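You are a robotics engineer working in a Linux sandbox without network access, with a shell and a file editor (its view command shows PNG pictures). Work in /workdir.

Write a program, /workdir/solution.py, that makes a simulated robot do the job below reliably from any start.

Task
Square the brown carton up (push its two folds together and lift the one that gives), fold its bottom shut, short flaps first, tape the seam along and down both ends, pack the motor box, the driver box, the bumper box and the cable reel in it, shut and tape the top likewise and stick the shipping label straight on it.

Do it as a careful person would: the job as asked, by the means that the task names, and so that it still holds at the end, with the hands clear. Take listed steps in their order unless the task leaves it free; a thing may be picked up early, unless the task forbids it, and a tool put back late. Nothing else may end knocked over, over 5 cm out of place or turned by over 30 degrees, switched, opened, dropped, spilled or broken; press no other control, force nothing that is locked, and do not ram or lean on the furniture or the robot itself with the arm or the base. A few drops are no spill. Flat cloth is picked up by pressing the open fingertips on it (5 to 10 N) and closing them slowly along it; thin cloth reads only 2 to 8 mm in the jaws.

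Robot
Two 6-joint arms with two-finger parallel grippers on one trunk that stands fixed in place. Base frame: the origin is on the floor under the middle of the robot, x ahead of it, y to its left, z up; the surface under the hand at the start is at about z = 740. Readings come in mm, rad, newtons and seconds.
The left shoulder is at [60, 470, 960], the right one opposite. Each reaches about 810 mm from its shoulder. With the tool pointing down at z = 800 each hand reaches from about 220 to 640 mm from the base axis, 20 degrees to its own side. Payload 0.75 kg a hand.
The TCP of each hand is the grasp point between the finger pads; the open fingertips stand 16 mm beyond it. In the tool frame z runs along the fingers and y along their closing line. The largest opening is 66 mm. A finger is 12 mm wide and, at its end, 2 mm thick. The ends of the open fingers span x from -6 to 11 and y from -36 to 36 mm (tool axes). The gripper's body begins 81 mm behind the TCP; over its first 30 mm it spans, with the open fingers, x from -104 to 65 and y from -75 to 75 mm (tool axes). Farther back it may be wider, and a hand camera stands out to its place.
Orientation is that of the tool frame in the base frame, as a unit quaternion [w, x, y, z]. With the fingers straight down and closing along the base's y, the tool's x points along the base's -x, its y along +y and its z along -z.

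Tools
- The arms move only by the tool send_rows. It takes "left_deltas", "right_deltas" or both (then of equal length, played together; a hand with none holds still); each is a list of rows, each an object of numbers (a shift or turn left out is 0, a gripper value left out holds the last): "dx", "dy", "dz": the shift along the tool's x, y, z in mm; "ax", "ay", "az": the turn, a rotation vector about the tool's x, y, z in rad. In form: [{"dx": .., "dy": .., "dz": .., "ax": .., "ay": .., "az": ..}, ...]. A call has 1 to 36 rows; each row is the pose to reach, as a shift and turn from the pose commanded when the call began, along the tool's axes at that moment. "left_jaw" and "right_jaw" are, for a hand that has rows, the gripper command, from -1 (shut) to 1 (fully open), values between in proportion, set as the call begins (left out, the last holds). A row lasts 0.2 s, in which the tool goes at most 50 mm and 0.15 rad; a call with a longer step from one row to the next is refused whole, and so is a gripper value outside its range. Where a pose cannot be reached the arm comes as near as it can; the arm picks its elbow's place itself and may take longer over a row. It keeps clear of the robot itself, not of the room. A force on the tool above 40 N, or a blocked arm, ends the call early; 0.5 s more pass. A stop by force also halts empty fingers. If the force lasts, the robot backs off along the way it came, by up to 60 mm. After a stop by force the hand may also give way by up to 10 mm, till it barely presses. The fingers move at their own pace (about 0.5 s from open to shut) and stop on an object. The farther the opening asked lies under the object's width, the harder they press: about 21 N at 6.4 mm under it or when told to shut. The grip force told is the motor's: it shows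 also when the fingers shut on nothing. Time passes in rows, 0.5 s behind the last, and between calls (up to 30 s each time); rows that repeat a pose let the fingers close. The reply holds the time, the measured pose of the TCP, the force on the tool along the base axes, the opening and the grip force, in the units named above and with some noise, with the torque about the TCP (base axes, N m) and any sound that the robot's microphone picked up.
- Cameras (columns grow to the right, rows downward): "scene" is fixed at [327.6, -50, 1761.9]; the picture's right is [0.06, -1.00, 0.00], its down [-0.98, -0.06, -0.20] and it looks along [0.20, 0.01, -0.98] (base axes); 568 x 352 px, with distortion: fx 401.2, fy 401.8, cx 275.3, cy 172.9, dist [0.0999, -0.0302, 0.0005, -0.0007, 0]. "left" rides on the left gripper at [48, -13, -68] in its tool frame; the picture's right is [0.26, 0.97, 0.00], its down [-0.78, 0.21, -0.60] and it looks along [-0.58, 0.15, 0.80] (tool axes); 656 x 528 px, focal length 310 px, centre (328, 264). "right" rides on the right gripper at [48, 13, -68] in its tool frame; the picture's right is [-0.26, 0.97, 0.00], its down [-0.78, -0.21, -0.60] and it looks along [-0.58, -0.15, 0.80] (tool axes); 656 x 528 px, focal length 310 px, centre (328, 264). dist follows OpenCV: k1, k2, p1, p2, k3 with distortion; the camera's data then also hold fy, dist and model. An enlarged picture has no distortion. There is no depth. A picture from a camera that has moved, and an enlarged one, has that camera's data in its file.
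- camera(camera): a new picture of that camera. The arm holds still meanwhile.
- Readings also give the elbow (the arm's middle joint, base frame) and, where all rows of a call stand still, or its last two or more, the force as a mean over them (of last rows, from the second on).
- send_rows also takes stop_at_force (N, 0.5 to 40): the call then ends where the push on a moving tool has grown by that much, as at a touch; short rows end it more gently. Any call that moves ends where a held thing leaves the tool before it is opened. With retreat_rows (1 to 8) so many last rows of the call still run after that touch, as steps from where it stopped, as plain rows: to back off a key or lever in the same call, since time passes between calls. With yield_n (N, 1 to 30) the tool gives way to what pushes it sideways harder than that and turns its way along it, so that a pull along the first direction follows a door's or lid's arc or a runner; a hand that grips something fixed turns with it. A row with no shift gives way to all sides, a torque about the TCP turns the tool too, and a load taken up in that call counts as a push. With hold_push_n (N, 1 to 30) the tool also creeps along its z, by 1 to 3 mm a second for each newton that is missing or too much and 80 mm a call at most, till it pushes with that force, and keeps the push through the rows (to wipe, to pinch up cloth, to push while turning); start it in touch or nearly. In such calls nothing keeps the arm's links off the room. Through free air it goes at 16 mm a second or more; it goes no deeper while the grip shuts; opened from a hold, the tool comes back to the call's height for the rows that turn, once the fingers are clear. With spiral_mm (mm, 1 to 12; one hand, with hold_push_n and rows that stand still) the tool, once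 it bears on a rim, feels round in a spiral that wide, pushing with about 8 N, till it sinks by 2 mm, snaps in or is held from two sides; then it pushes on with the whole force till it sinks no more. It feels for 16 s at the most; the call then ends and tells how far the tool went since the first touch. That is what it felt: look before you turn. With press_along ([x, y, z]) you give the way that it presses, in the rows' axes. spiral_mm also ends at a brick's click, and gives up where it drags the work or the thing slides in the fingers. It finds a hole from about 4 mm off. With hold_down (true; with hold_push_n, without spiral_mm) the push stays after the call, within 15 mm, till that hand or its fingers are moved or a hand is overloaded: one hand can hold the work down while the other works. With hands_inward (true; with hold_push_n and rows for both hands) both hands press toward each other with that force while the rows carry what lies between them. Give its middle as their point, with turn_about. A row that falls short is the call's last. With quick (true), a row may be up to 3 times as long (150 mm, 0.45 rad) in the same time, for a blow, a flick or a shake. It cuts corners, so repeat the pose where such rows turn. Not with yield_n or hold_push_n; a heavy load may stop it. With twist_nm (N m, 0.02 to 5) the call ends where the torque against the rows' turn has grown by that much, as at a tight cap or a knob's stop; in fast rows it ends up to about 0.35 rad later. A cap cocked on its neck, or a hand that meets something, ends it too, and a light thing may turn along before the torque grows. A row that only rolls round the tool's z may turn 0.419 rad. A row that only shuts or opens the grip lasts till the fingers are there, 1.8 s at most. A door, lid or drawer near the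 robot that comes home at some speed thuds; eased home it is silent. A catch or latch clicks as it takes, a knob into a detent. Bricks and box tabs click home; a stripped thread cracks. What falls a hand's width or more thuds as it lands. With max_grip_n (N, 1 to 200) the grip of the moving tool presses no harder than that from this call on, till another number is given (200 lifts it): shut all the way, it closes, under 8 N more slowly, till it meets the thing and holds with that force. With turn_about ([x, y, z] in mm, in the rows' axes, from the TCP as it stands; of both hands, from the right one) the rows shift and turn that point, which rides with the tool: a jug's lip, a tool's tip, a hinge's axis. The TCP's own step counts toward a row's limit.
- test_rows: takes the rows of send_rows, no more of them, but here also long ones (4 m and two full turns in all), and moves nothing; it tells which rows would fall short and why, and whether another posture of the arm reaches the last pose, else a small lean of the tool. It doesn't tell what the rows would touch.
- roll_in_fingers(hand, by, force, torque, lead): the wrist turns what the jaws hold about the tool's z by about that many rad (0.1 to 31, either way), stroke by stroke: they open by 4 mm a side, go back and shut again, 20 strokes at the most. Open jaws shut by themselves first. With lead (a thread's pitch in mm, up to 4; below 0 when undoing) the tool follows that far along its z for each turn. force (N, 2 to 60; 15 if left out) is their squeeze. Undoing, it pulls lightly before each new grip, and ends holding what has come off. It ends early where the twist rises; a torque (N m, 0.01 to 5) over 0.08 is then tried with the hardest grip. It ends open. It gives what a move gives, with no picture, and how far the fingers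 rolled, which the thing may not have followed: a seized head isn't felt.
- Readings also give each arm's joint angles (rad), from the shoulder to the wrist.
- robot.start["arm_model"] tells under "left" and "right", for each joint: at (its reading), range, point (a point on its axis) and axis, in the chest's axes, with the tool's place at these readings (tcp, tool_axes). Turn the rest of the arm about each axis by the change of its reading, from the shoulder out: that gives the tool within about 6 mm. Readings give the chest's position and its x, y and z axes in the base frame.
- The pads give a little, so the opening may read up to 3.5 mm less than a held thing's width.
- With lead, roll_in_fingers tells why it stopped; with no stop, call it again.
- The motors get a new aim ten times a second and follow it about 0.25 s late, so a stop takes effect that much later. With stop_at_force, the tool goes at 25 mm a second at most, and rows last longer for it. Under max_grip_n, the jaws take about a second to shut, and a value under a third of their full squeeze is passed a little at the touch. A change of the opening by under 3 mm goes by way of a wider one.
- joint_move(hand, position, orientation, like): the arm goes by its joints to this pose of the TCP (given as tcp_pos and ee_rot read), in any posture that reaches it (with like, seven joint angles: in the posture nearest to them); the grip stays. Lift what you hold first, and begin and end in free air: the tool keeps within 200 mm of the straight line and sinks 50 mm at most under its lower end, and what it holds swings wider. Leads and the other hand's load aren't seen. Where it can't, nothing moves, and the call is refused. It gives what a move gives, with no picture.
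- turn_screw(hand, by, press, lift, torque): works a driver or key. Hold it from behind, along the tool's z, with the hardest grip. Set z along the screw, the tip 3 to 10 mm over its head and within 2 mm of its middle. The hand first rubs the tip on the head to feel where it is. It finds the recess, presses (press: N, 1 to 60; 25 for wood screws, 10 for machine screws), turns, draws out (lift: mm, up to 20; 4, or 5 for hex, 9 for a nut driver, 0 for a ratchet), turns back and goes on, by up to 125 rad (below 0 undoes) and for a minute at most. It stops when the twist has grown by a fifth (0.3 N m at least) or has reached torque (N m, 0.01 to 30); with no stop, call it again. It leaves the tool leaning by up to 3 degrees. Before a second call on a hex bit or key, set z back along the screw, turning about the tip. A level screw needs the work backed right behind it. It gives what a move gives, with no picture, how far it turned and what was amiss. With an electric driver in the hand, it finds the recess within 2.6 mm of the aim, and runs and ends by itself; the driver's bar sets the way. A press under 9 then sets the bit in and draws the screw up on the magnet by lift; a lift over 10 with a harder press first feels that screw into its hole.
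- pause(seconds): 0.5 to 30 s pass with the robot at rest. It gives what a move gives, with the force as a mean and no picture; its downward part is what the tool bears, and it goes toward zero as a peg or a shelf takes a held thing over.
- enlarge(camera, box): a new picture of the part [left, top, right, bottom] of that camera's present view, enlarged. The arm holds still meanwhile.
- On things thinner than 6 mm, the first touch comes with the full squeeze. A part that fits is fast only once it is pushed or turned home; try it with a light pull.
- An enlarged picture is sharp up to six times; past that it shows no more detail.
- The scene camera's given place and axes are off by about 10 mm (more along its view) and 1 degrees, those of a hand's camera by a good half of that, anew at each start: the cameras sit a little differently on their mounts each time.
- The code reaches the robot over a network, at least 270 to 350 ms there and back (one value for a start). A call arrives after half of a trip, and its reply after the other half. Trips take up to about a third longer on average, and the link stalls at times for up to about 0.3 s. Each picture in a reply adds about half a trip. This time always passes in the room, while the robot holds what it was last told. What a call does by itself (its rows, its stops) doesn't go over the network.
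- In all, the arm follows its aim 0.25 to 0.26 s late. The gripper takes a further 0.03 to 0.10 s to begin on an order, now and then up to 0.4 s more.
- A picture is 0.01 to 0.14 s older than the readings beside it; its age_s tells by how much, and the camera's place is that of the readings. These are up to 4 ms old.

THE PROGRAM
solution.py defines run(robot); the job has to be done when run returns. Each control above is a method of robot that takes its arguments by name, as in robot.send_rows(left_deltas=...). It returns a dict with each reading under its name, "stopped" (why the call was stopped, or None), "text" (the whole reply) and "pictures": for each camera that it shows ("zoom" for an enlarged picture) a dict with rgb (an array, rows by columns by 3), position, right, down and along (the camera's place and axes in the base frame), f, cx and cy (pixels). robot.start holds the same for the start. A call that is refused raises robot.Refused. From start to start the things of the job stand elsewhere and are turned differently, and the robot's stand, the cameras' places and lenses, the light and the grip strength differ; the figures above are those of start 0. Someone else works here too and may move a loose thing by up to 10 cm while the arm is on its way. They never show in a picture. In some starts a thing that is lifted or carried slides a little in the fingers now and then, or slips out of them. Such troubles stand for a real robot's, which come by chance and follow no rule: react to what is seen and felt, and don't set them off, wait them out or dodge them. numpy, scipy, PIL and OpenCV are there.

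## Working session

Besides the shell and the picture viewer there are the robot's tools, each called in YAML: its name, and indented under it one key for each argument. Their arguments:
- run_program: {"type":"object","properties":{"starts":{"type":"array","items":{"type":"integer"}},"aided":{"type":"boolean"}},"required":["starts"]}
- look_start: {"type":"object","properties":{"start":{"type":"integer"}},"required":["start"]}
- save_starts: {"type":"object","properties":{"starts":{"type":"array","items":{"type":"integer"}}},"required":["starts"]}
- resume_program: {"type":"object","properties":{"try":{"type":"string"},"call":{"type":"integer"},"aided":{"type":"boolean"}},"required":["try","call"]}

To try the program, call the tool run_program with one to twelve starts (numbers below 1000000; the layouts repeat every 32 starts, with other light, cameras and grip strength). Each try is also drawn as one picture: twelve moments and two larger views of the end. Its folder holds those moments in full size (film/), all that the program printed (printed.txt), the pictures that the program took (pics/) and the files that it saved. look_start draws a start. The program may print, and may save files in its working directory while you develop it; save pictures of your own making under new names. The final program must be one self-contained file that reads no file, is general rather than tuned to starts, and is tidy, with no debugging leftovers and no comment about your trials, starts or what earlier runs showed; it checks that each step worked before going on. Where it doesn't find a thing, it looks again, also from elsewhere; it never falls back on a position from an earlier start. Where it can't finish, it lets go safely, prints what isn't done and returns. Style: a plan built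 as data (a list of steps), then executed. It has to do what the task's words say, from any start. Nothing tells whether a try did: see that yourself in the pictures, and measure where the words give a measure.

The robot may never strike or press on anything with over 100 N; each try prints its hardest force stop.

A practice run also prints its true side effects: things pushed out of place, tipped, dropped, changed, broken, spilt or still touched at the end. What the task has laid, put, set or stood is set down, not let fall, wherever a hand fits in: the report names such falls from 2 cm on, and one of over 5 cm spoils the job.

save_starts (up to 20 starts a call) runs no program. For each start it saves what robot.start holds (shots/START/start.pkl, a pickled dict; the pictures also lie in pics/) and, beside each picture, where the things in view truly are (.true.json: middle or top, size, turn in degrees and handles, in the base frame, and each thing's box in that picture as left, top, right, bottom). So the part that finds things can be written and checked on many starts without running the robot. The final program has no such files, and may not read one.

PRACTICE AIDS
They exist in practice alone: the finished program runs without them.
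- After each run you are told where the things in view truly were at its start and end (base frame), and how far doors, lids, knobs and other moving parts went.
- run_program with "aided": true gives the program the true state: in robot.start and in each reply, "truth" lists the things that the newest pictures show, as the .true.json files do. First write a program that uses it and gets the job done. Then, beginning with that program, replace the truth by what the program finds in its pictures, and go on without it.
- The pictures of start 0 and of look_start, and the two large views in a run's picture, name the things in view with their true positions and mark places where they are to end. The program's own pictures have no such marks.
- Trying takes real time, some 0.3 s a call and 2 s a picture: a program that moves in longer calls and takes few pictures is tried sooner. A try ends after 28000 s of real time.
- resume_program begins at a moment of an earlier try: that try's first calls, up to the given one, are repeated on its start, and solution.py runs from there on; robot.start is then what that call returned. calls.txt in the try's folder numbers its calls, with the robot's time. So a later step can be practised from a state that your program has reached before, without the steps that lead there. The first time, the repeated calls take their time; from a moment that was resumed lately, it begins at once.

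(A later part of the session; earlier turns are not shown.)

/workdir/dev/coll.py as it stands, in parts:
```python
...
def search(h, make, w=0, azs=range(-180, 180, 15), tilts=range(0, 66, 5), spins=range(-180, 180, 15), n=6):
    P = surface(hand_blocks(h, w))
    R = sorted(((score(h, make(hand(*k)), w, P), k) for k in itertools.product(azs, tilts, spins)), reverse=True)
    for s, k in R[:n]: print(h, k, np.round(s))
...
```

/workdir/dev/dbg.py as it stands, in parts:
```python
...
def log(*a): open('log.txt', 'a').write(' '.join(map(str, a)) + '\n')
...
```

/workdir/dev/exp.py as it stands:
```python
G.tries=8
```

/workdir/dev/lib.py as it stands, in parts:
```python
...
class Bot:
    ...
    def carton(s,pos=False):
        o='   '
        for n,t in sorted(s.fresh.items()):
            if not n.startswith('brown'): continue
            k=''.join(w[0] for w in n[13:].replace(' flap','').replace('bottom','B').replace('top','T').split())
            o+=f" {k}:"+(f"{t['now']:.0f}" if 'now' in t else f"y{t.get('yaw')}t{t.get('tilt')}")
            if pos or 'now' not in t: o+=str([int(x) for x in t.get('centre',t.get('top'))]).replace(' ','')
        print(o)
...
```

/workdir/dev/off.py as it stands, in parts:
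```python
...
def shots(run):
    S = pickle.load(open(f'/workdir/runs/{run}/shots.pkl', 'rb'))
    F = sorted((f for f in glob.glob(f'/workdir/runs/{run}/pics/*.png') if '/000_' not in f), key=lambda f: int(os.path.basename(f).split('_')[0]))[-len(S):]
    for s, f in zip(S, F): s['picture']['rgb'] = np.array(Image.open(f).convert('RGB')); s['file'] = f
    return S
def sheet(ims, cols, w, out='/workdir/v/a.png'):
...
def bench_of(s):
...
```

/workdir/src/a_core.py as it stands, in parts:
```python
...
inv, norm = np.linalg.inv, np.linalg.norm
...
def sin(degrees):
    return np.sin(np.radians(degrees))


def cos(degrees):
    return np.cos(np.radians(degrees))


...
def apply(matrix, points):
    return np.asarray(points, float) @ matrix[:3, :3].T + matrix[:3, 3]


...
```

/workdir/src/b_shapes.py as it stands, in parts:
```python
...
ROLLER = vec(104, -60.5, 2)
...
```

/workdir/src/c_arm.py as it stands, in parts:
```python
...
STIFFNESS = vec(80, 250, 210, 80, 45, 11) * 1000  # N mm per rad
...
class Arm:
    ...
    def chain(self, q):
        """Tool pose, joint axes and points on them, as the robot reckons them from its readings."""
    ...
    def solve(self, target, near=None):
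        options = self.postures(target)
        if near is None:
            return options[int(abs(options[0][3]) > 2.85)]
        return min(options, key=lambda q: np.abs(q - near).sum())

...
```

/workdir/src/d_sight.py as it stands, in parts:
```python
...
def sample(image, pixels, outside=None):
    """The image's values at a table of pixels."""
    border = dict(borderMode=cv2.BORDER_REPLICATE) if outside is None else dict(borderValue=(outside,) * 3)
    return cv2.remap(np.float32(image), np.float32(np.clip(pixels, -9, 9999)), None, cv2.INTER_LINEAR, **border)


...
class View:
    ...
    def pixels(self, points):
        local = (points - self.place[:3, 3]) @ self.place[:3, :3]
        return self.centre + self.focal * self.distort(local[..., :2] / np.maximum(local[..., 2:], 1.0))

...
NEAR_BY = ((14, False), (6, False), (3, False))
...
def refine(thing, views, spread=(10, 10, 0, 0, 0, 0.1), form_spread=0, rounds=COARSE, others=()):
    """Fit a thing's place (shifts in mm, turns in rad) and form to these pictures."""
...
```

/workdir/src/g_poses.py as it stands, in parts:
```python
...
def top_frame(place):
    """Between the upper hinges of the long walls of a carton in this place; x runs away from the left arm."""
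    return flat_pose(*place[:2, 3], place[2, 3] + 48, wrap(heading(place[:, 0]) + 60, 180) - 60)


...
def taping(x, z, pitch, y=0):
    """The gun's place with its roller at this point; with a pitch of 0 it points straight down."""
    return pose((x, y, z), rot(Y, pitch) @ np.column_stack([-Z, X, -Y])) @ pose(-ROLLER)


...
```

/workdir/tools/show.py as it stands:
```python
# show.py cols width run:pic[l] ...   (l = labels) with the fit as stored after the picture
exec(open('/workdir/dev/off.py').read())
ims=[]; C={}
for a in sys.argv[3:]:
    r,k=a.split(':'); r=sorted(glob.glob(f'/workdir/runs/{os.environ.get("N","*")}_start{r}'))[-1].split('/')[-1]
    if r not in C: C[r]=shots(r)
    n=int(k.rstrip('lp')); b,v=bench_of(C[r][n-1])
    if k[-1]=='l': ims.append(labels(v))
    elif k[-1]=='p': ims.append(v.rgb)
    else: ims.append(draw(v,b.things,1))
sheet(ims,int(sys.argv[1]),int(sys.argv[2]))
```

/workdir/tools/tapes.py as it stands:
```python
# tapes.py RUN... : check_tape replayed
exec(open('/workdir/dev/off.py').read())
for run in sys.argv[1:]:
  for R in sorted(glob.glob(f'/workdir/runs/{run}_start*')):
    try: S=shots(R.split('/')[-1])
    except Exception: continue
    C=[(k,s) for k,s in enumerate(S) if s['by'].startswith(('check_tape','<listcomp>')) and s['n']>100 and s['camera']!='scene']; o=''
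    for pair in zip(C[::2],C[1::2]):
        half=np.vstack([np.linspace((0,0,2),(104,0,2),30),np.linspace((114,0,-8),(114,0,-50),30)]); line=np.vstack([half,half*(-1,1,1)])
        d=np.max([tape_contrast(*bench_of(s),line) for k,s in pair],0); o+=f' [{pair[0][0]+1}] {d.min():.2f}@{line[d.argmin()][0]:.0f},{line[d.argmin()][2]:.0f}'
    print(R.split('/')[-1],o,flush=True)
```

```bash
cd /workdir && grep -n "STEP\|taped\|Could\|FAIL" runs/081_start101/log.txt | cut -c1-160 | tail -50
```

```text
273:  [213 t=535] taped:1798 |l [282,-23,977] e[-1.7,-4.9,-0.3] F[0,5,0] w66 |r [526,-280,991] e[1.3,0.8,0.6] F[-8,-1,-1] w66
274:   PIC 72 n=214 left taped:1801
275:   PIC 73 n=215 right taped:1801
529:  [400 t=1003] taped:1798 |l [281,-26,905] e[0.9,-2.9,1.0] F[1,5,0] w66 |r [537,-272,920] e[0.7,0.9,0.7] F[-8,-2,0] w66
530:   PIC 127 n=401 left taped:1801
531:   PIC 128 n=402 right taped:1801
532:FAILED the tape has gaps
541:  [409 t=1031] taped:1798 |l [278,-28,905] e[-1.4,-4.1,1.3] F[-1,4,2] w66 |r [538,-270,920] e[1.1,2.9,0.2] F[-8,-2,-1] w66
542:   PIC 130 n=410 left taped:1801
543:   PIC 131 n=411 right taped:1801
610:  [458 t=1162] taped:1798 |l [289,-21,905] e[-0.2,-5.2,0.7] F[-2,6,1] w66 |r [536,-273,920] e[0.0,1.4,0.9] F[-7,-1,0] w66
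611:   PIC 143 n=459 left taped:1801
612:   PIC 144 n=460 right taped:1801
613:FAILED the tape has gaps
622:  [467 t=1191] taped:1798 |l [289,-19,906] e[0.1,-3.0,1.7] F[0,3,1] w66 |r [537,-272,920] e[0.1,2.0,0.5] F[-8,-2,0] w66
623:   PIC 146 n=468 left taped:1801
624:   PIC 147 n=469 right taped:1801
691:  [516 t=1321] taped:1798 |l [298,-15,906] e[-0.7,-4.0,1.5] F[0,5,1] w66 |r [538,-276,918] e[-0.4,0.8,-0.2] F[-8,-2,0] w66
692:   PIC 159 n=517 left taped:1801
693:   PIC 160 n=518 right taped:1801
694:FAILED the tape has gaps
703:  [525 t=1349] taped:1798 |l [299,-13,906] e[-0.6,-2.4,1.4] F[-1,4,1] w66 |r [539,-276,920] e[0.9,1.3,1.1] F[-6,-1,0] w66
704:   PIC 162 n=526 left taped:1801
705:   PIC 163 n=527 right taped:1801
772:  [574 t=1480] taped:1798 |l [311,-9,907] e[0.1,-4.0,1.8] F[-2,4,1] w66 |r [540,-278,918] e[-0.3,1.1,-0.2] F[-8,-1,-1] w66
773:   PIC 175 n=575 left taped:1801
774:   PIC 176 n=576 right taped:1801
775:FAILED the tape has gaps
784:  [583 t=1508] taped:1798 |l [310,-8,905] e[-1.0,-2.5,-0.0] F[-2,5,2] w66 |r [542,-277,917] e[1.4,2.8,-1.0] F[-8,-1,0] w66
785:   PIC 178 n=584 left taped:1801
786:   PIC 179 n=585 right taped:1801
853:  [632 t=1638] taped:1798 |l [322,-3,907] e[0.2,-3.4,1.0] F[-2,3,1] w66 |r [542,-280,918] e[-0.0,1.4,0.3] F[-8,0,-1] w66
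854:   PIC 191 n=633 left taped:1801
855:   PIC 192 n=634 right taped:1801
856:FAILED the tape has gaps
```

```bash
cd /workdir && sed -i "s/startswith(('check_tape','<listcomp>'))/startswith(('check_tape','<listcomp>','taped'))/" tools/tapes.py && python tools/tapes.py 081; grep -n "PIC.*taped\|FAIL" runs/081_start31/log.txt; N=081 python tools/show.py 2 656 101:127 101:128 101:191p 101:192p
```

```text
081_start100  [59] 0.47@32,2 [114] 0.44@75,2
081_start101  [72] 0.41@114,-12 [127] -0.03@100,2 [130] 0.04@100,2 [143] -0.02@100,2 [146] -0.03@100,2 [159] 0.02@100,2 [162] 0.02@100,2 [175] 0.09@100,2 [178] 0.01@100,2 [191] 0.08@100,2
081_start107  [74] 0.51@114,-8 [129] 0.54@72,2
081_start114  [54] 0.51@114,-8 [111] 0.60@114,-9
081_start117  [71] 0.52@114,-31 [126] 0.48@79,2
081_start125  [60] 0.40@54,2 [115] 0.44@36,2
081_start130 
081_start168 
081_start31  [65] 0.49@114,-17 [120] 0.08@100,2 [123] 0.04@100,2 [134] 0.06@100,2 [137] 0.00@100,2 [148] 0.53@18,2
081_start80  [59] 0.51@25,2 [114] 0.50@57,2
081_start97  [77] 0.50@7,2 [136] 0.46@65,2
081_start99  [63] 0.49@-114,-22 [118] 0.54@29,2
256:   PIC 65 n=201 left taped:1801
257:   PIC 66 n=202 right taped:1801
512:   PIC 120 n=391 left taped:1801
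513:   PIC 121 n=392 right taped:1801
514:FAILED the tape has gaps
524:   PIC 123 n=400 left taped:1801
525:   PIC 124 n=401 right taped:1801
588:   PIC 134 n=446 left taped:1801
589:   PIC 135 n=447 right taped:1801
590:FAILED the tape has gaps
600:   PIC 137 n=455 left taped:1801
601:   PIC 138 n=456 right taped:1801
664:   PIC 148 n=501 left taped:1801
665:   PIC 149 n=502 right taped:1801
```

View /workdir/v/a.png

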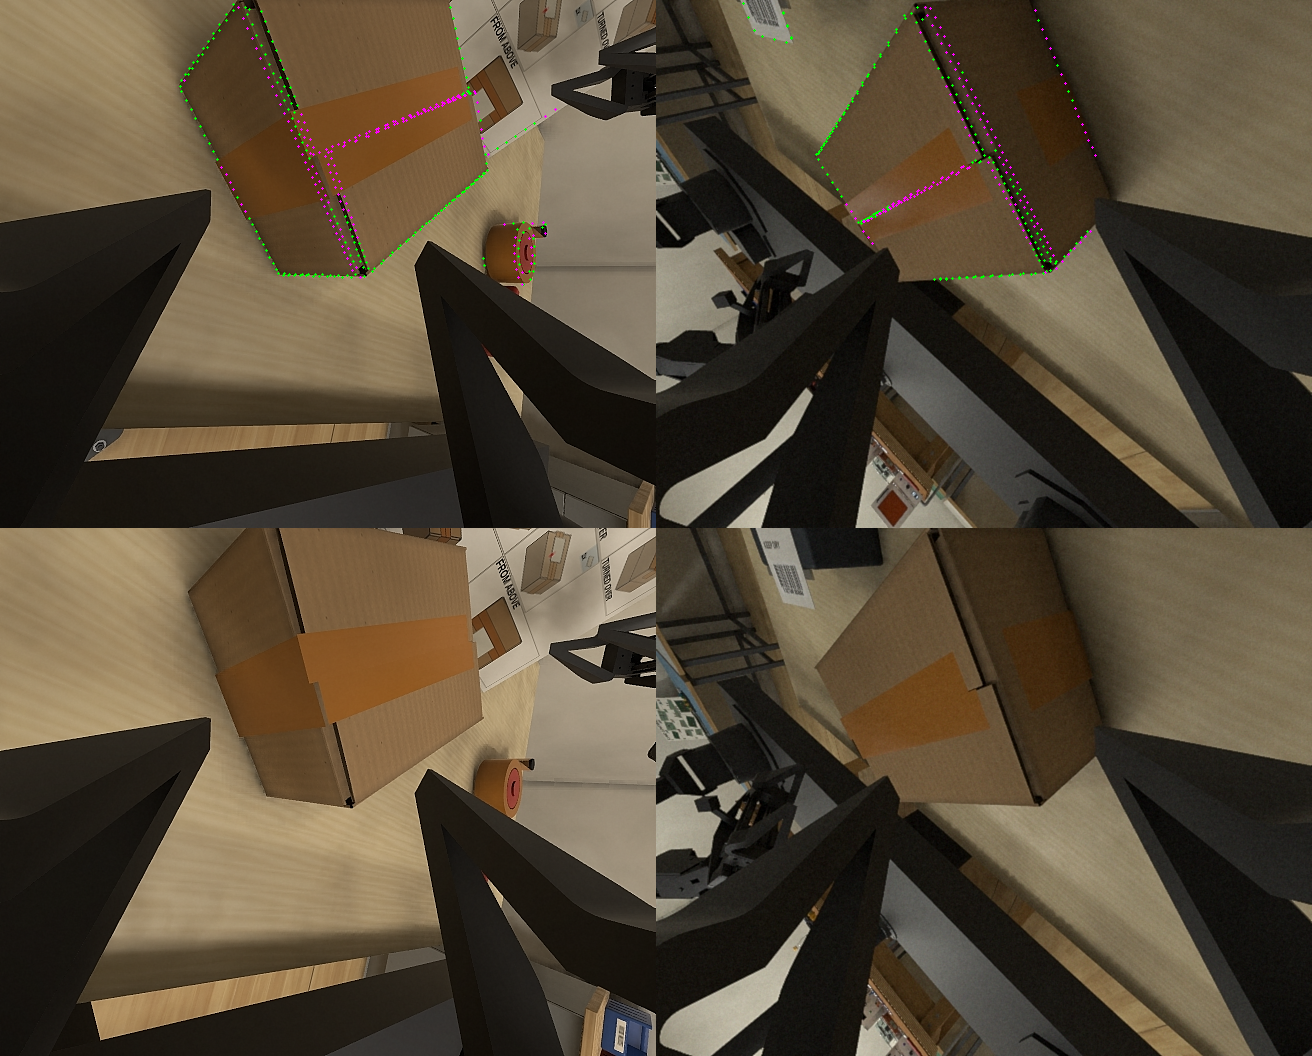

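```bash
cd /workdir && sed -n 488,512p runs/081_start101/log.txt | cut -c1-200; echo; grep -n "lay_tape\|HOLD" runs/081_start101/log.txt | sed -n 1,14p | cut -c1-200; echo; sed -n 474,492p runs/081_start31/log.txt | cut -c1-200; sed -n 630,644p runs/081_start31/log.txt | cut -c1-200
```

```text
  [372 t=919] lay_tape:1742 |l [373,-76,858] e[-1.6,1.2,3.5] F[0,0,21] w44
   PIC 124 n=373 scene glimpse:1002
   SEEN scene 0.91 brown carton [435,-136,790] h-43 [87,90,90,90,90,90,90,90,90] ERR [-0.2,-5.0,0.0] 0.4deg z[0.0,-0.0,1.0] true [87,-99,90,90,90,-99,90,92,90]
   PIC 125 n=374 right check_hold:1013
   HOLD [-3.3,0.1,0.5] 0.8deg tape gun [543,-326,973] ERR [-0.9,-5.1,1.2] yaw -1 tilt 91
  [375 t=924] lay_tape:1753 |l [372,-77,858] e[-0.9,1.1,3.5] F[1,-1,18] w44 |r [596,-271,961] e[0.3,-0.9,-3.0] F[0,0,-2] w22
   HEARD 376 rip
  [376 t=926] lay_tape:1753 |l [372,-77,858] e[-0.6,1.0,3.6] F[-3,3,18] w44 |r [586,-265,955] e[-7.2,1.6,-5.4] F[1,-4,-2] w23
   HEARD 377 rip
  [377 t=929] lay_tape:1753 |l [372,-76,858] e[-0.7,1.3,3.0] F[-2,3,19] w44 |r [579,-247,1006] e[-8.3,8.2,-2.7] F[3,-2,-8] w23
  [378 t=932] lay_tape:1753 |l [372,-77,859] e[-0.7,0.8,4.3] F[1,0,18] w44 |r [554,-225,1041] e[0.4,0.2,-0.0] F[10,2,-2] w22
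   HEARD 379 snap, rip
  [379 t=934] lay_tape:1753 |l [372,-76,858] e[-0.8,1.3,2.9] F[0,1,15] w44 |r [550,-225,1037] e[-1.5,2.5,3.8] F[6,1,4] w22
   HEARD 380 rip, rip
  [380 t=938] lay_tape:1753 |l [372,-76,857] e[-1.0,1.3,2.8] F[0,1,16] w44 |r [470,-154,1045] e[-0.6,-0.5,3.3] F[5,2,5] w22
  [381 t=941] lay_tape:1750 |l [458,-62,877] e[3.6,0.9,1.1] F[-9,8,1] w20
  [382 t=943] lay_tape:1751 |l [456,-63,857] e[2.1,-0.1,6.0] F[0,0,15] w20
   HEARD 383 rip
  [383 t=946] lay_tape:1753 |l [456,-63,857] e[1.8,-0.3,6.0] F[-4,3,18] w20 |r [413,-100,1044] e[6.8,-8.5,2.5] F[-1,-5,4] w22
   HEARD 384 rip, rip
  [384 t=950] lay_tape:1753 |l [456,-63,857] e[1.5,-0.3,6.3] F[-3,3,17] w20 |r [345,-31,1037] e[7.7,-7.0,1.3] F[-2,-6,3] w22
   HEARD 385 rip
  [385 t=957] lay_tape:1753 |l [455,-63,857] e[1.4,-0.4,6.4] F[-4,2,18] w20 |r [238,67,945] e[-0.6,-1.0,-2.2] F[0,-10,-3] w22
   HEARD 386 rip
  [386 t=959] lay_tape:1753 |l [455,-63,858] e[0.6,-0.5,6.8] F[4,-4,20] w20 |r [249,57,948] e[4.6,-6.2,0.9] F[-4,10,-6] w24

78:   HOLD [-0.8,-0.2,-1.9] 0.2deg cable reel [421,342,809] ERR [5.4,-4.9,1.0] yaw 22 tilt 0
95:   HOLD [0.6,-0.2,-0.1] 0.5deg bumper box [302,179,807] ERR [3.8,-2.5,-1.4] yaw -0 tilt 0
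112:   HOLD [0.4,3.5,-1.8] 0.7deg motor box [398,198,809] ERR [3.2,-4.0,-0.2] yaw -0 tilt 0
229:   HOLD [-6.0,0.2,-0.2] 1.3deg tape gun [518,-574,870] ERR [-5.8,-5.5,-0.8] yaw 0 tilt 36
230:  [181 t=445] lay_tape:1739 |l [374,-76,998] e[-3.3,-2.7,-0.5] F[0,-1,2] w66 |r [546,-303,1136] e[1.1,1.5,-0.3] F[-7,-1,-8] w22
233:  [183 t=448] lay_tape:1740 |l [376,-76,967] e[-2.1,-3.2,2.0] F[0,-1,3] w66
234:  [184 t=449] lay_tape:1741 |l [375,-73,944] e[-2.4,-0.1,-0.6] F[2,-2,9] w65
235:  [185 t=451] lay_tape:1742 |l [374,-72,932] e[-3.3,0.6,3.4] F[0,2,22] w44
239:   HOLD [0.1,0.1,-0.3] 0.3deg tape gun [556,-318,1054] ERR [-1.4,-6.6,0.2] yaw 2 tilt 90
240:  [188 t=456] lay_tape:1753 |l [376,-71,932] e[-2.4,0.5,3.5] F[2,-6,15] w44 |r [606,-258,1032] e[0.8,-1.1,-3.0] F[2,0,-1] w22
241:  [189 t=458] lay_tape:1753 |l [376,-71,932] e[-2.6,0.2,3.1] F[0,-4,14] w44 |r [597,-255,1025] e[-5.1,-0.9,-7.5] F[0,-4,-3] w22
243:  [190 t=462] lay_tape:1753 |l [376,-71,932] e[-2.6,0.2,3.7] F[-1,-3,15] w44 |r [590,-237,1079] e[-6.4,5.9,-1.4] F[3,-2,-8] w23
244:  [191 t=465] lay_tape:1753 |l [376,-70,932] e[-2.4,1.0,3.8] F[-1,0,12] w44 |r [562,-212,1113] e[0.2,1.4,0.0] F[12,4,0] w22
246:  [192 t=466] lay_tape:1753 |l [377,-69,932] e[-1.3,1.6,3.8] F[-1,0,13] w44 |r [557,-212,1110] e[-2.5,4.3,5.6] F[7,2,8] w22

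   PIC 118 n=364 right check_hold:1013
   HOLD [-0.2,0.4,-0.1] 0.2deg tape gun [551,-327,973] ERR [0.2,0.8,-0.5] yaw -15 tilt 90
  [365 t=895] lay_tape:1753 |l [375,-78,858] e[-1.0,2.2,3.7] F[-1,3,18] w44 |r [600,-273,955] e[-0.4,-2.0,-3.9] F[1,1,-1] w22
   HEARD 366 rip
  [366 t=897] lay_tape:1753 |l [375,-78,858] e[-1.3,2.3,3.2] F[-3,5,20] w44 |r [593,-267,950] e[-5.1,0.4,-6.6] F[0,-5,-3] w23
   HEARD 367 rip, snap, rip
  [367 t=901] lay_tape:1753 |l [375,-78,858] e[-1.4,2.3,3.1] F[-4,6,19] w44 |r [584,-250,1002] e[-6.5,6.9,-2.6] F[4,-4,-8] w23
  [368 t=904] lay_tape:1753 |l [375,-78,858] e[-1.1,2.7,3.1] F[-1,5,17] w44 |r [558,-227,1035] e[0.7,0.0,-1.8] F[10,3,-2] w22
   HEARD 369 snap, rip
  [369 t=905] lay_tape:1753 |l [375,-78,858] e[-0.8,2.2,3.8] F[-2,4,17] w44 |r [553,-227,1029] e[-2.2,1.8,0.6] F[7,2,5] w22
   HEARD 370 rip, rip
  [370 t=909] lay_tape:1753 |l [375,-78,857] e[-0.9,2.8,2.4] F[-1,4,17] w44 |r [475,-156,1038] e[-0.7,-0.5,0.7] F[6,2,6] w22
  [371 t=912] lay_tape:1750 |l [458,-64,876] e[1.2,1.4,0.2] F[-8,8,1] w20
  [372 t=914] lay_tape:1751 |l [457,-65,857] e[0.3,-0.2,6.6] F[4,-4,13] w20
   HEARD 373 rip
  [373 t=918] lay_tape:1753 |l [457,-65,856] e[0.3,-0.2,5.4] F[1,0,18] w20 |r [414,-102,1038] e[3.7,-6.9,0.7] F[-1,-3,3] w22
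   HEARD 374 rip, rip
  [374 t=921] lay_tape:1753 |l [457,-65,856] e[0.3,-0.2,5.4] F[0,-2,18] w20 |r [349,-33,1031] e[6.3,-4.6,-0.9] F[0,-6,2] w22
  [375 t=928] lay_tape:1753 |l [457,-65,857] e[0.0,-0.3,6.0] F[-3,4,18] w20 |r [242,61,945] e[-0.9,0.3,-1.4] F[1,-10,-4] w22
  [476 t=1190] lay_tape:1753 |l [379,-72,857] e[-9.2,-0.7,2.8] F[-5,2,17] w44 |r [590,-273,950] e[-5.2,0.9,-5.0] F[-5,-5,-3] w23
   HEARD 477 rip, snap, rip, rip
  [477 t=1194] lay_tape:1753 |l [380,-71,857] e[-8.2,-0.1,2.7] F[-6,2,17] w44 |r [581,-257,1002] e[-7.9,6.3,-1.3] F[4,-3,-8] w23
  [478 t=1197] lay_tape:1753 |l [380,-72,858] e[-8.4,-0.4,3.1] F[-1,-2,15] w44 |r [557,-229,1036] e[-0.4,1.4,0.5] F[10,3,-3] w22
   HEARD 479 rip
  [479 t=1198] lay_tape:1753 |l [380,-71,857] e[-8.5,-0.1,2.9] F[-5,5,15] w44 |r [554,-229,1028] e[-2.0,3.7,0.5] F[7,3,5] w22
   HEARD 480 rip, rip
  [480 t=1202] lay_tape:1753 |l [380,-71,857] e[-8.5,-0.2,2.1] F[-4,3,15] w44 |r [479,-156,1036] e[-1.3,0.2,0.6] F[6,3,5] w22
  [481 t=1205] lay_tape:1750 |l [471,-61,875] e[1.3,0.0,-0.8] F[-10,8,1] w20
  [482 t=1207] lay_tape:1751 |l [471,-62,857] e[0.8,-0.7,6.3] F[4,-3,14] w20
   HEARD 483 rip
  [483 t=1210] lay_tape:1753 |l [470,-63,857] e[-0.0,-1.8,6.4] F[3,-3,17] w20 |r [424,-98,1037] e[4.5,-6.4,0.7] F[-3,-4,3] w22
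   HEARD 484 rip, rip
  [484 t=1214] lay_tape:1753 |l [471,-62,857] e[0.8,-0.7,5.7] F[2,-3,17] w20 |r [360,-27,1032] e[6.0,-5.3,0.0] F[-2,-6,2] w22
  [485 t=1221] lay_tape:1753 |l [470,-62,857] e[-0.0,-0.7,5.8] F[-5,3,17] w20 |r [259,73,943] e[-1.9,-0.3,-2.4] F[0,-11,-4] w22
```

```bash
cd /workdir && ls runs/081_start101 | head; sed -n 375,378p runs/081_start101/calls.txt | cut -c1-300; cat > tools/heard.py <<'E'
# heard.py RUN... : sounds and lag for the first strokes of each tape pass
import sys,glob,re
for run in sys.argv[1:]:
  for R in sorted(glob.glob(f'/workdir/runs/{run}_start*')):
    try: L=open(R+'/log.txt').read().splitlines()
    except Exception: continue
    step=None; cur=None; heard=''
    for l in L:
        if l.startswith('=='): step=l.split()[1]
        if 'HEARD' in l: heard=''.join(w.strip()[0] for w in l.split(None,2)[2].split(','))
        elif 'HOLD' in l and 'gun' in l: cur=[]; err=re.search(r'ERR (\S+)|$',l).group(1)
        elif 'lay_tape' in l and '|r' in l and '|l' in l and cur is not None:
            e=re.findall(r'e\[([^]]*)\]',l)[-1]; cur.append((heard,e)); heard=''
            if len(cur)==14: print(R.split('_')[-1],step,'ez',cur[1][1].split(',')[2],'gunerr',err,' '.join(h or '-' for h,_ in cur)); cur=None
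        elif l.startswith('  ['): heard=''
E
python tools/heard.py 080 081
```

```text
calls.txt
film
film.png
log.txt
marks.pkl
pics
printed.txt
shots.pkl
solution.py
375 923.8 s send_rows
376 925.6 s send_rows
377 929.1 s send_rows
378 932.4 s send_rows
start102 8 ez -10.0 gunerr [-5.9,1.7,0.2] - - r - r rr r rr r r r - - s
start102 18 ez -6.5 gunerr [-4.2,3.2,0.0] - r rsrr - r rr r rr r r - rsr - s
start113 8 ez -6.2 gunerr [7.6,6.5,0.2] - - rr - r rr r rr - r r - - s
start113 18 ez -8.7 gunerr [6.5,4.8,0.6] - r rsrr - r rr r rr - r - rsr - s
start128 8 ez -8.9 gunerr [3.8,0.8,-0.5] - - rr - r rr r rr r r r r - s
start128 18 ez -6.3 gunerr [2.8,0.2,-0.9] - r rsrr - r rr r rr r r r rsr - s
start24 8 ez -9.7 gunerr [-1.3,-0.1,0.5] - - rr - r rr r rr r r r - - s
start24 18 ez -7.5 gunerr [-0.6,-0.2,0.5] - r rsr - r rr r rr - r r sr - s
start25 8 ez -8.2 gunerr [3.6,3.4,0.6] - - rr - r rr r rr - r r r - s
start25 18 ez -6.7 gunerr [4.4,3.5,1.4] - r rsrr - r rr r rr - r r rsr - s
start26 8 ez -8.6 gunerr [3.6,5.9,6.4] - - rr - r rr rr rr - r r - - s
start26 18 ez -3.9 gunerr [0.5,4.9,0.9] - r sr - r rr r rr r r r sr - s
start27 8 ez -8.6 gunerr [1.4,8.4,0.3] - - rr - r rr rr rr - r r - - s
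start27 18 ez -5.1 gunerr [1.5,7.9,-0.2] - r rsrr - r rr rr r r r r sr r s
start29 8 ez -8.7 gunerr [2.3,4.4,0.0] - - rr - r rr r rr r r - r - s
start29 18 ez -5.4 gunerr [1.8,3.8,1.3] - r rsrr - r rr r rr - r r rsr - s
start30 8 ez -7.9 gunerr [3.9,-1.3,-0.2] - - rr - r rr r rr r r r - - s
start30 18 ez -7.8 gunerr [2.2,-3.2,1.1] - r rsrr - r rr r rr r r - rsr - s
start77 8 ez -6.1 gunerr [-0.9,1.8,0.2] - - rr - r rr rr rr - r r r - s
start77 18 ez -6.2 gunerr [2.4,1.3,-1.0] - r rsrr - r rr r rr r r r rsr - s
start100 8 ez -8.8 gunerr [2.5,4.5,0.8] - - rr - r rr r rr r r r r - s
start100 18 ez -4.9 gunerr [3.8,3.5,1.1] - r srr - r rr r rr - r r rsr - s
start101 8 ez -7.5 gunerr [-1.4,-6.6,0.2] - - r - r rr r rr - r r - - s
start101 18 ez -5.4 gunerr [-0.9,-5.1,1.2] - r r - sr rr r rr r r r sr - s
start101 18 ez -6.9 gunerr [-1.8,-5.0,-0.1] - r rsr - sr rr r rr r r r sr - s
start101 18 ez -7.8 gunerr [-1.7,-4.5,-1.7] - r rsr - sr rr r rr r r r sr - s
start101 18 ez -8.9 gunerr [-1.1,-4.6,-2.2] - r rsr - sr rr r rr r r r sr - s
start101 18 ez -7.1 gunerr [-2.4,-5.2,-3.9] - r rsr - sr rr r rr r r r sr - s
start107 8 ez -11.1 gunerr [3.0,2.1,-0.8] - - rr - r rr r rr r r r r - s
start107 18 ez -7.3 gunerr [2.9,1.8,0.1] - r rsrr - r rr r rr - r r r sr s
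start114 8 ez -9.2 gunerr [3.0,-3.1,0.3] - - rr - r rr r rr r r r r - s
start114 18 ez -5.4 gunerr [2.8,-2.5,1.2] - r rsrr - r rr r rr r r r rsr - s
start117 8 ez -6.3 gunerr [-0.2,3.4,0.0] - - rr - r rr r rr r r r r - s
start117 18 ez -3.9 gunerr [0.7,2.7,0.7] - r srr - r rr r rr - r r rsr - s
start125 8 ez -8.4 gunerr [-0.6,1.0,0.7] - - rr - r rr r rr - r r r - s
start125 18 ez -3.4 gunerr [-0.2,0.9,0.6] - r srr - r rr r rr - r r rsr - s
start31 8 ez -6.2 gunerr [1.1,0.8,-0.7] - - rr - r rr r rrr - r r - - s
start31 18 ez -6.6 gunerr [0.2,0.8,-0.5] - r rsr - sr rr r rr - r r sr - s
start31 18 ez -7.4 gunerr [0.5,0.6,-0.7] - r rsr - sr rr r rr - r r sr - s
start31 18 ez -5.0 gunerr [0.7,-0.3,-0.0] - r rsrr - r rr r rr - r r sr - s
start80 8 ez -10.6 gunerr [4.1,1.3,0.8] - - rr - r rr r rr - r - r - s
start80 18 ez -6.0 gunerr [3.0,-0.6,-0.5] - r srr - r rr r rr - r r rsr - s
start97 8 ez -5.7 gunerr [-3.2,-0.3,-0.4] - - rr - r rr r rr r r r r - s
start97 18 ez -2.8 gunerr [-2.9,-0.1,0.1] - r srr - r rr r rr - r r rsr - s
start99 8 ez -9.1 gunerr [-1.7,-1.6,6.3] - - rr - r rr r rr - r r r - s
start99 18 ez -4.7 gunerr [1.4,2.3,-0.2] - r srr - r rr r rr - r r sr - s
```

```bash
cd /workdir && cat > tools/heard.py <<'E'
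# heard.py RUN... : sounds and lag for the first strokes of each tape pass
import sys,glob,re,numpy as np
for run in sys.argv[1:]:
  for R in sorted(glob.glob(f'/workdir/runs/{run}_start*')):
    try: L=open(R+'/log.txt').read().splitlines()
    except Exception: continue
    step=None; cur=None; heard=''
    for l in L:
        if l.startswith('=='): step=l.split()[1]
        if 'SEEN' in l and 'carton' in l: h=np.radians((float(re.search(r' h(\S+)',l).group(1))+60+90)%180-150)
        if 'HEARD' in l: heard=''.join(w.strip()[0] for w in l.split(None,2)[2].split(','))
        elif 'HOLD' in l and 'gun' in l: cur=[]
        elif 'lay_tape' in l and '|r' in l and '|l' in l and cur is not None:
            e=eval(re.findall(r'e(\[[^]]*\])',l)[-1]); cur.append((heard,(e[0]*np.cos(h)+e[1]*np.sin(h),-e[0]*np.sin(h)+e[1]*np.cos(h),e[2]))); heard=''
        elif 'lay_tape' in l and cur and len(cur)>10:
            print(R.split('_start')[-1],step,' '.join('%.0f,%.0f,%.0f'%cur[k][1] for k in (1,2,-5,-3)),' '.join(h or '-' for h,_ in cur)); cur=None
        elif l.startswith('  ['): heard=''
E
python tools/heard.py 080 081 | grep " 18 \|101 8\|102 8"; python - <<'E'
exec(open('/workdir/dev/off.py').read())
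ims=[]
for r,ks in (('081_start101',(73,128,144,192)),('081_start31',(66,121,135,149))):
    S=shots(r)
    for k in ks:
        b,v=bench_of(S[k-1]); c=copy(b.carton); refine(c,[v],rounds=((30,False),*NEAR_BY))
        y,z=np.meshgrid(np.arange(-60,60,.5),np.arange(10,-110,-.5)); P=np.dstack([114+0*y,y,z])
        im=sample(v.rgb,v.pixels(apply(top_frame(c.place),P))); ims.append(np.uint8(np.clip(im*170/np.percentile(im,97),0,255)))
sheet(ims,4,240)
E
```

```text
102 8 -3,-5,-10 -7,0,1 10,-1,-0 8,-1,-2 - - r - r rr r rr r r r - - s
102 18 -5,-5,-6 -8,-0,-2 8,-1,1 6,-4,-1 - r rsrr - r rr r rr r r - rsr - s
113 18 -3,-6,-9 -9,-1,-2 7,-2,1 7,-1,-0 - r rsrr - r rr r rr - r - rsr - s
128 18 -2,-3,-6 -5,-1,-2 3,-3,2 6,-3,-3 - r rsrr - r rr r rr r r r rsr - s
24 18 -5,-5,-8 -10,0,-4 10,0,-0 9,1,1 - r rsr - r rr r rr - r r sr - s
25 18 -2,-5,-7 -5,-0,-2 3,-3,2 4,-2,0 - r rsrr - r rr r rr - r r rsr - s
26 18 -4,-3,-4 -10,0,-1 8,-1,1 6,-2,-1 - r sr - r rr r rr r r r sr - s
27 18 -3,-4,-5 -9,1,-3 8,-1,1 6,-2,-0 - r rsrr - r rr rr r r r r sr r s
29 18 -4,-3,-5 -7,-1,-1 7,-1,3 8,-3,-0 - r rsrr - r rr r rr - r r rsr - s
30 18 -3,-6,-8 -9,-0,-2 6,-2,1 6,-3,-0 - r rsrr - r rr r rr r r - rsr - s
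77 18 -1,-5,-6 -3,-2,-3 1,-3,1 -1,-4,0 - r rsrr - r rr r rr r r r rsr - s
100 18 -3,-3,-5 -5,-1,-4 3,-3,2 4,-3,-1 - r srr - r rr r rr - r r rsr - s
101 8 -3,-4,-8 -9,0,-1 8,0,2 6,-2,-2 - - r - r rr r rr - r r - - s
101 18 -6,-4,-5 -12,0,-3 8,-1,1 6,-3,-0 - r r - sr rr r rr r r r sr - s
101 18 -6,-3,-7 -11,1,-3 7,-1,1 7,-4,-2 - r rsr - sr rr r rr r r r sr - s
101 18 -6,-3,-8 -11,0,-2 9,-1,-1 10,-1,-2 - r rsr - sr rr r rr r r r sr - s
101 18 -7,-4,-9 -12,-1,-3 9,1,0 9,-1,-4 - r rsr - sr rr r rr r r r sr - s
101 18 -7,-3,-7 -12,-0,-3 8,-0,-1 9,0,-0 - r rsr - sr rr r rr r r r sr - s
107 18 -2,-5,-7 -5,-1,-2 1,-3,2 3,-5,-2 - r rsrr - r rr r rr - r r r sr s
114 18 -2,-4,-5 -5,-3,-2 1,-4,1 3,-2,1 - r rsrr - r rr r rr r r r rsr - s
117 18 -2,-3,-4 -3,-2,-1 3,-3,2 3,-5,-3 - r srr - r rr r rr - r r rsr - s
125 18 -1,-1,-3 -3,-1,-2 5,-1,1 6,-2,-1 - r srr - r rr r rr - r r rsr - s
31 18 -4,-3,-7 -9,1,-3 8,-1,0 9,-3,-2 - r rsr - sr rr r rr - r r sr - s
31 18 -6,-4,-7 -10,1,-2 9,0,1 9,-2,-1 - r rsr - sr rr r rr - r r sr - s
31 18 -4,-3,-5 -10,-1,-1 10,-1,0 9,-2,-2 - r rsrr - r rr r rr - r r sr - s
80 18 -3,-5,-6 -7,-0,-1 5,-2,2 7,-3,-0 - r srr - r rr r rr - r r rsr - s
97 18 -2,-3,-3 -2,-2,-0 3,-3,0 3,-2,-2 - r srr - r rr r rr - r r rsr - s
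99 18 -1,-4,-5 -4,-2,-2 2,-2,0 3,-3,1 - r srr - r rr r rr - r r sr - s
```

View /workdir/v/a.png

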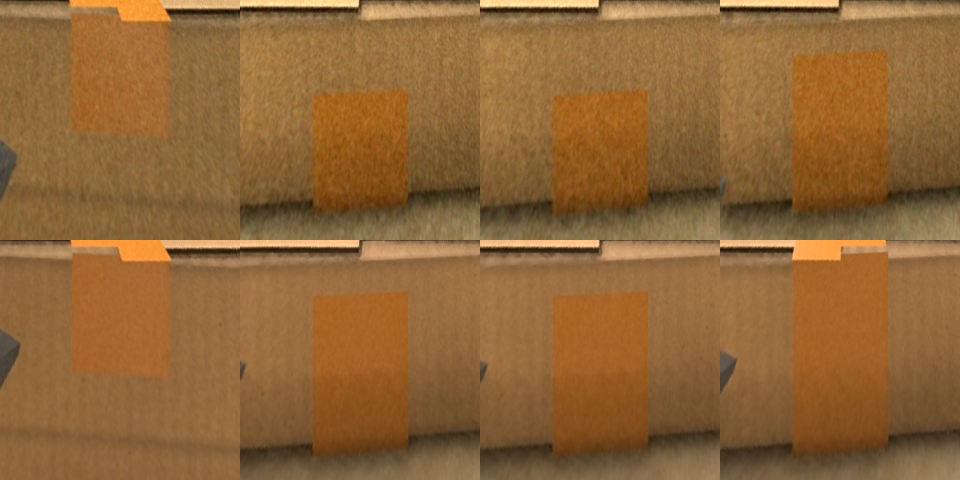

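```bash
cd /workdir && python - <<'E'
exec(open('/workdir/dev/off.py').read())
S=shots('081_start101'); b,v=bench_of(S[124]); arm=b.arms['right']; top=top_frame(b.carton.place); arm.contact=apply(inv(arm.grip),ROLLER)
for place,f in (((126,-50,14),(-1,0,0)),((126,-7,10),(-1,0,0)),((90,14,7),(0,0,-1)),((-126,-9,-62),(1,0,0)),((-126,-44,-62),(1,0,0))):
    T=top@taping(*place,5)@arm.grip; q=arm.solve(T); tool,axes,pts=arm.chain(q); F=top[:3,:3]@f
    J=np.cross(axes,apply(tool,arm.contact)-pts); Jt=np.cross(axes,tool[:3,3]-pts); dq=J@F/STIFFNESS
    print(place,'q',q,'mm/N roller',top[:3,:3].T@(dq@J),'tcp',top[:3,:3].T@(dq@Jt),'per joint',(J@F)*dq)
print(pickle.loads(pickle.load(open('runs/081_start101/marks.pkl','rb'))[18])['n'], pickle.loads(pickle.load(open('runs/081_start31/marks.pkl','rb'))[18])['n'])
for r in ('081_start101','081_start31','081_start97','081_start117','080_start24','080_start26'):
    S=pickle.load(open(f'runs/{r}/shots.pkl','rb')); print(r,[ (round(s['reading']['right_gripper_force'],1),s['reading']['right_width']) for s in S if s['by'].startswith('check_hold') and s['camera']=='right'][-2:])
E
cat tools/mk.sh
```

```text
(126, -50, 14) q [ 0.2  0.5  1.4  0.8  0.9 -0.8] mm/N roller [-6.9  0.1  0.5] tcp [-4.8  1.1 -0.6] per joint [3.4 0.  0.3 0.5 1.7 1.1]
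(126, -7, 10) q [ 0.2  0.4  1.4  0.7  0.9 -0.7] mm/N roller [-6.8  0.2  0.4] tcp [-4.6  1.1 -0.6] per joint [3.4 0.  0.2 0.7 1.4 1.1]
(90, 14, 7) q [ 0.3  0.3  1.4  0.6  0.9 -0.6] mm/N roller [ 0.3 -1.5 -2.2] tcp [-0.1 -0.4 -2.1] per joint [0.  1.1 0.6 0.3 0.1 0.2]
(-126, -9, -62) q [ 1.6  0.8  1.2 -1.2  1.4  0.8] mm/N roller [ 5.2 -0.7  1.3] tcp [ 4.1  0.9 -0. ] per joint [3.2 0.  0.2 0.1 1.  0.7]
(-126, -44, -62) q [ 1.6  0.8  1.2 -1.2  1.4  0.9] mm/N roller [ 5.3 -0.8  1.3] tcp [ 4.1  0.8 -0. ] per joint [3.2 0.1 0.3 0.1 1.  0.7]
356 345
081_start101 [(20.4, 22.0), (19.9, 22.0)]
081_start31 [(20.9, 22.0), (20.7, 22.0)]
081_start97 [(32.7, 22.0), (32.7, 22.0)]
081_start117 [(32.3, 21.7), (32.2, 21.7)]
080_start24 [(20.8, 21.8), (20.7, 21.8)]
080_start26 [(24.0, 22.0), (24.1, 22.0)]
#!/bin/bash
# solution.py = src + dev helpers + stdin
cd /workdir; cat src/[a-y]_*.py dev/dbg.py > solution.py; tee dev/exp.py >> solution.py; python3 -c "import solution" && python3 -m pyflakes solution.py 2>/dev/null | grep -v "redefinition\|imported but" | head
```

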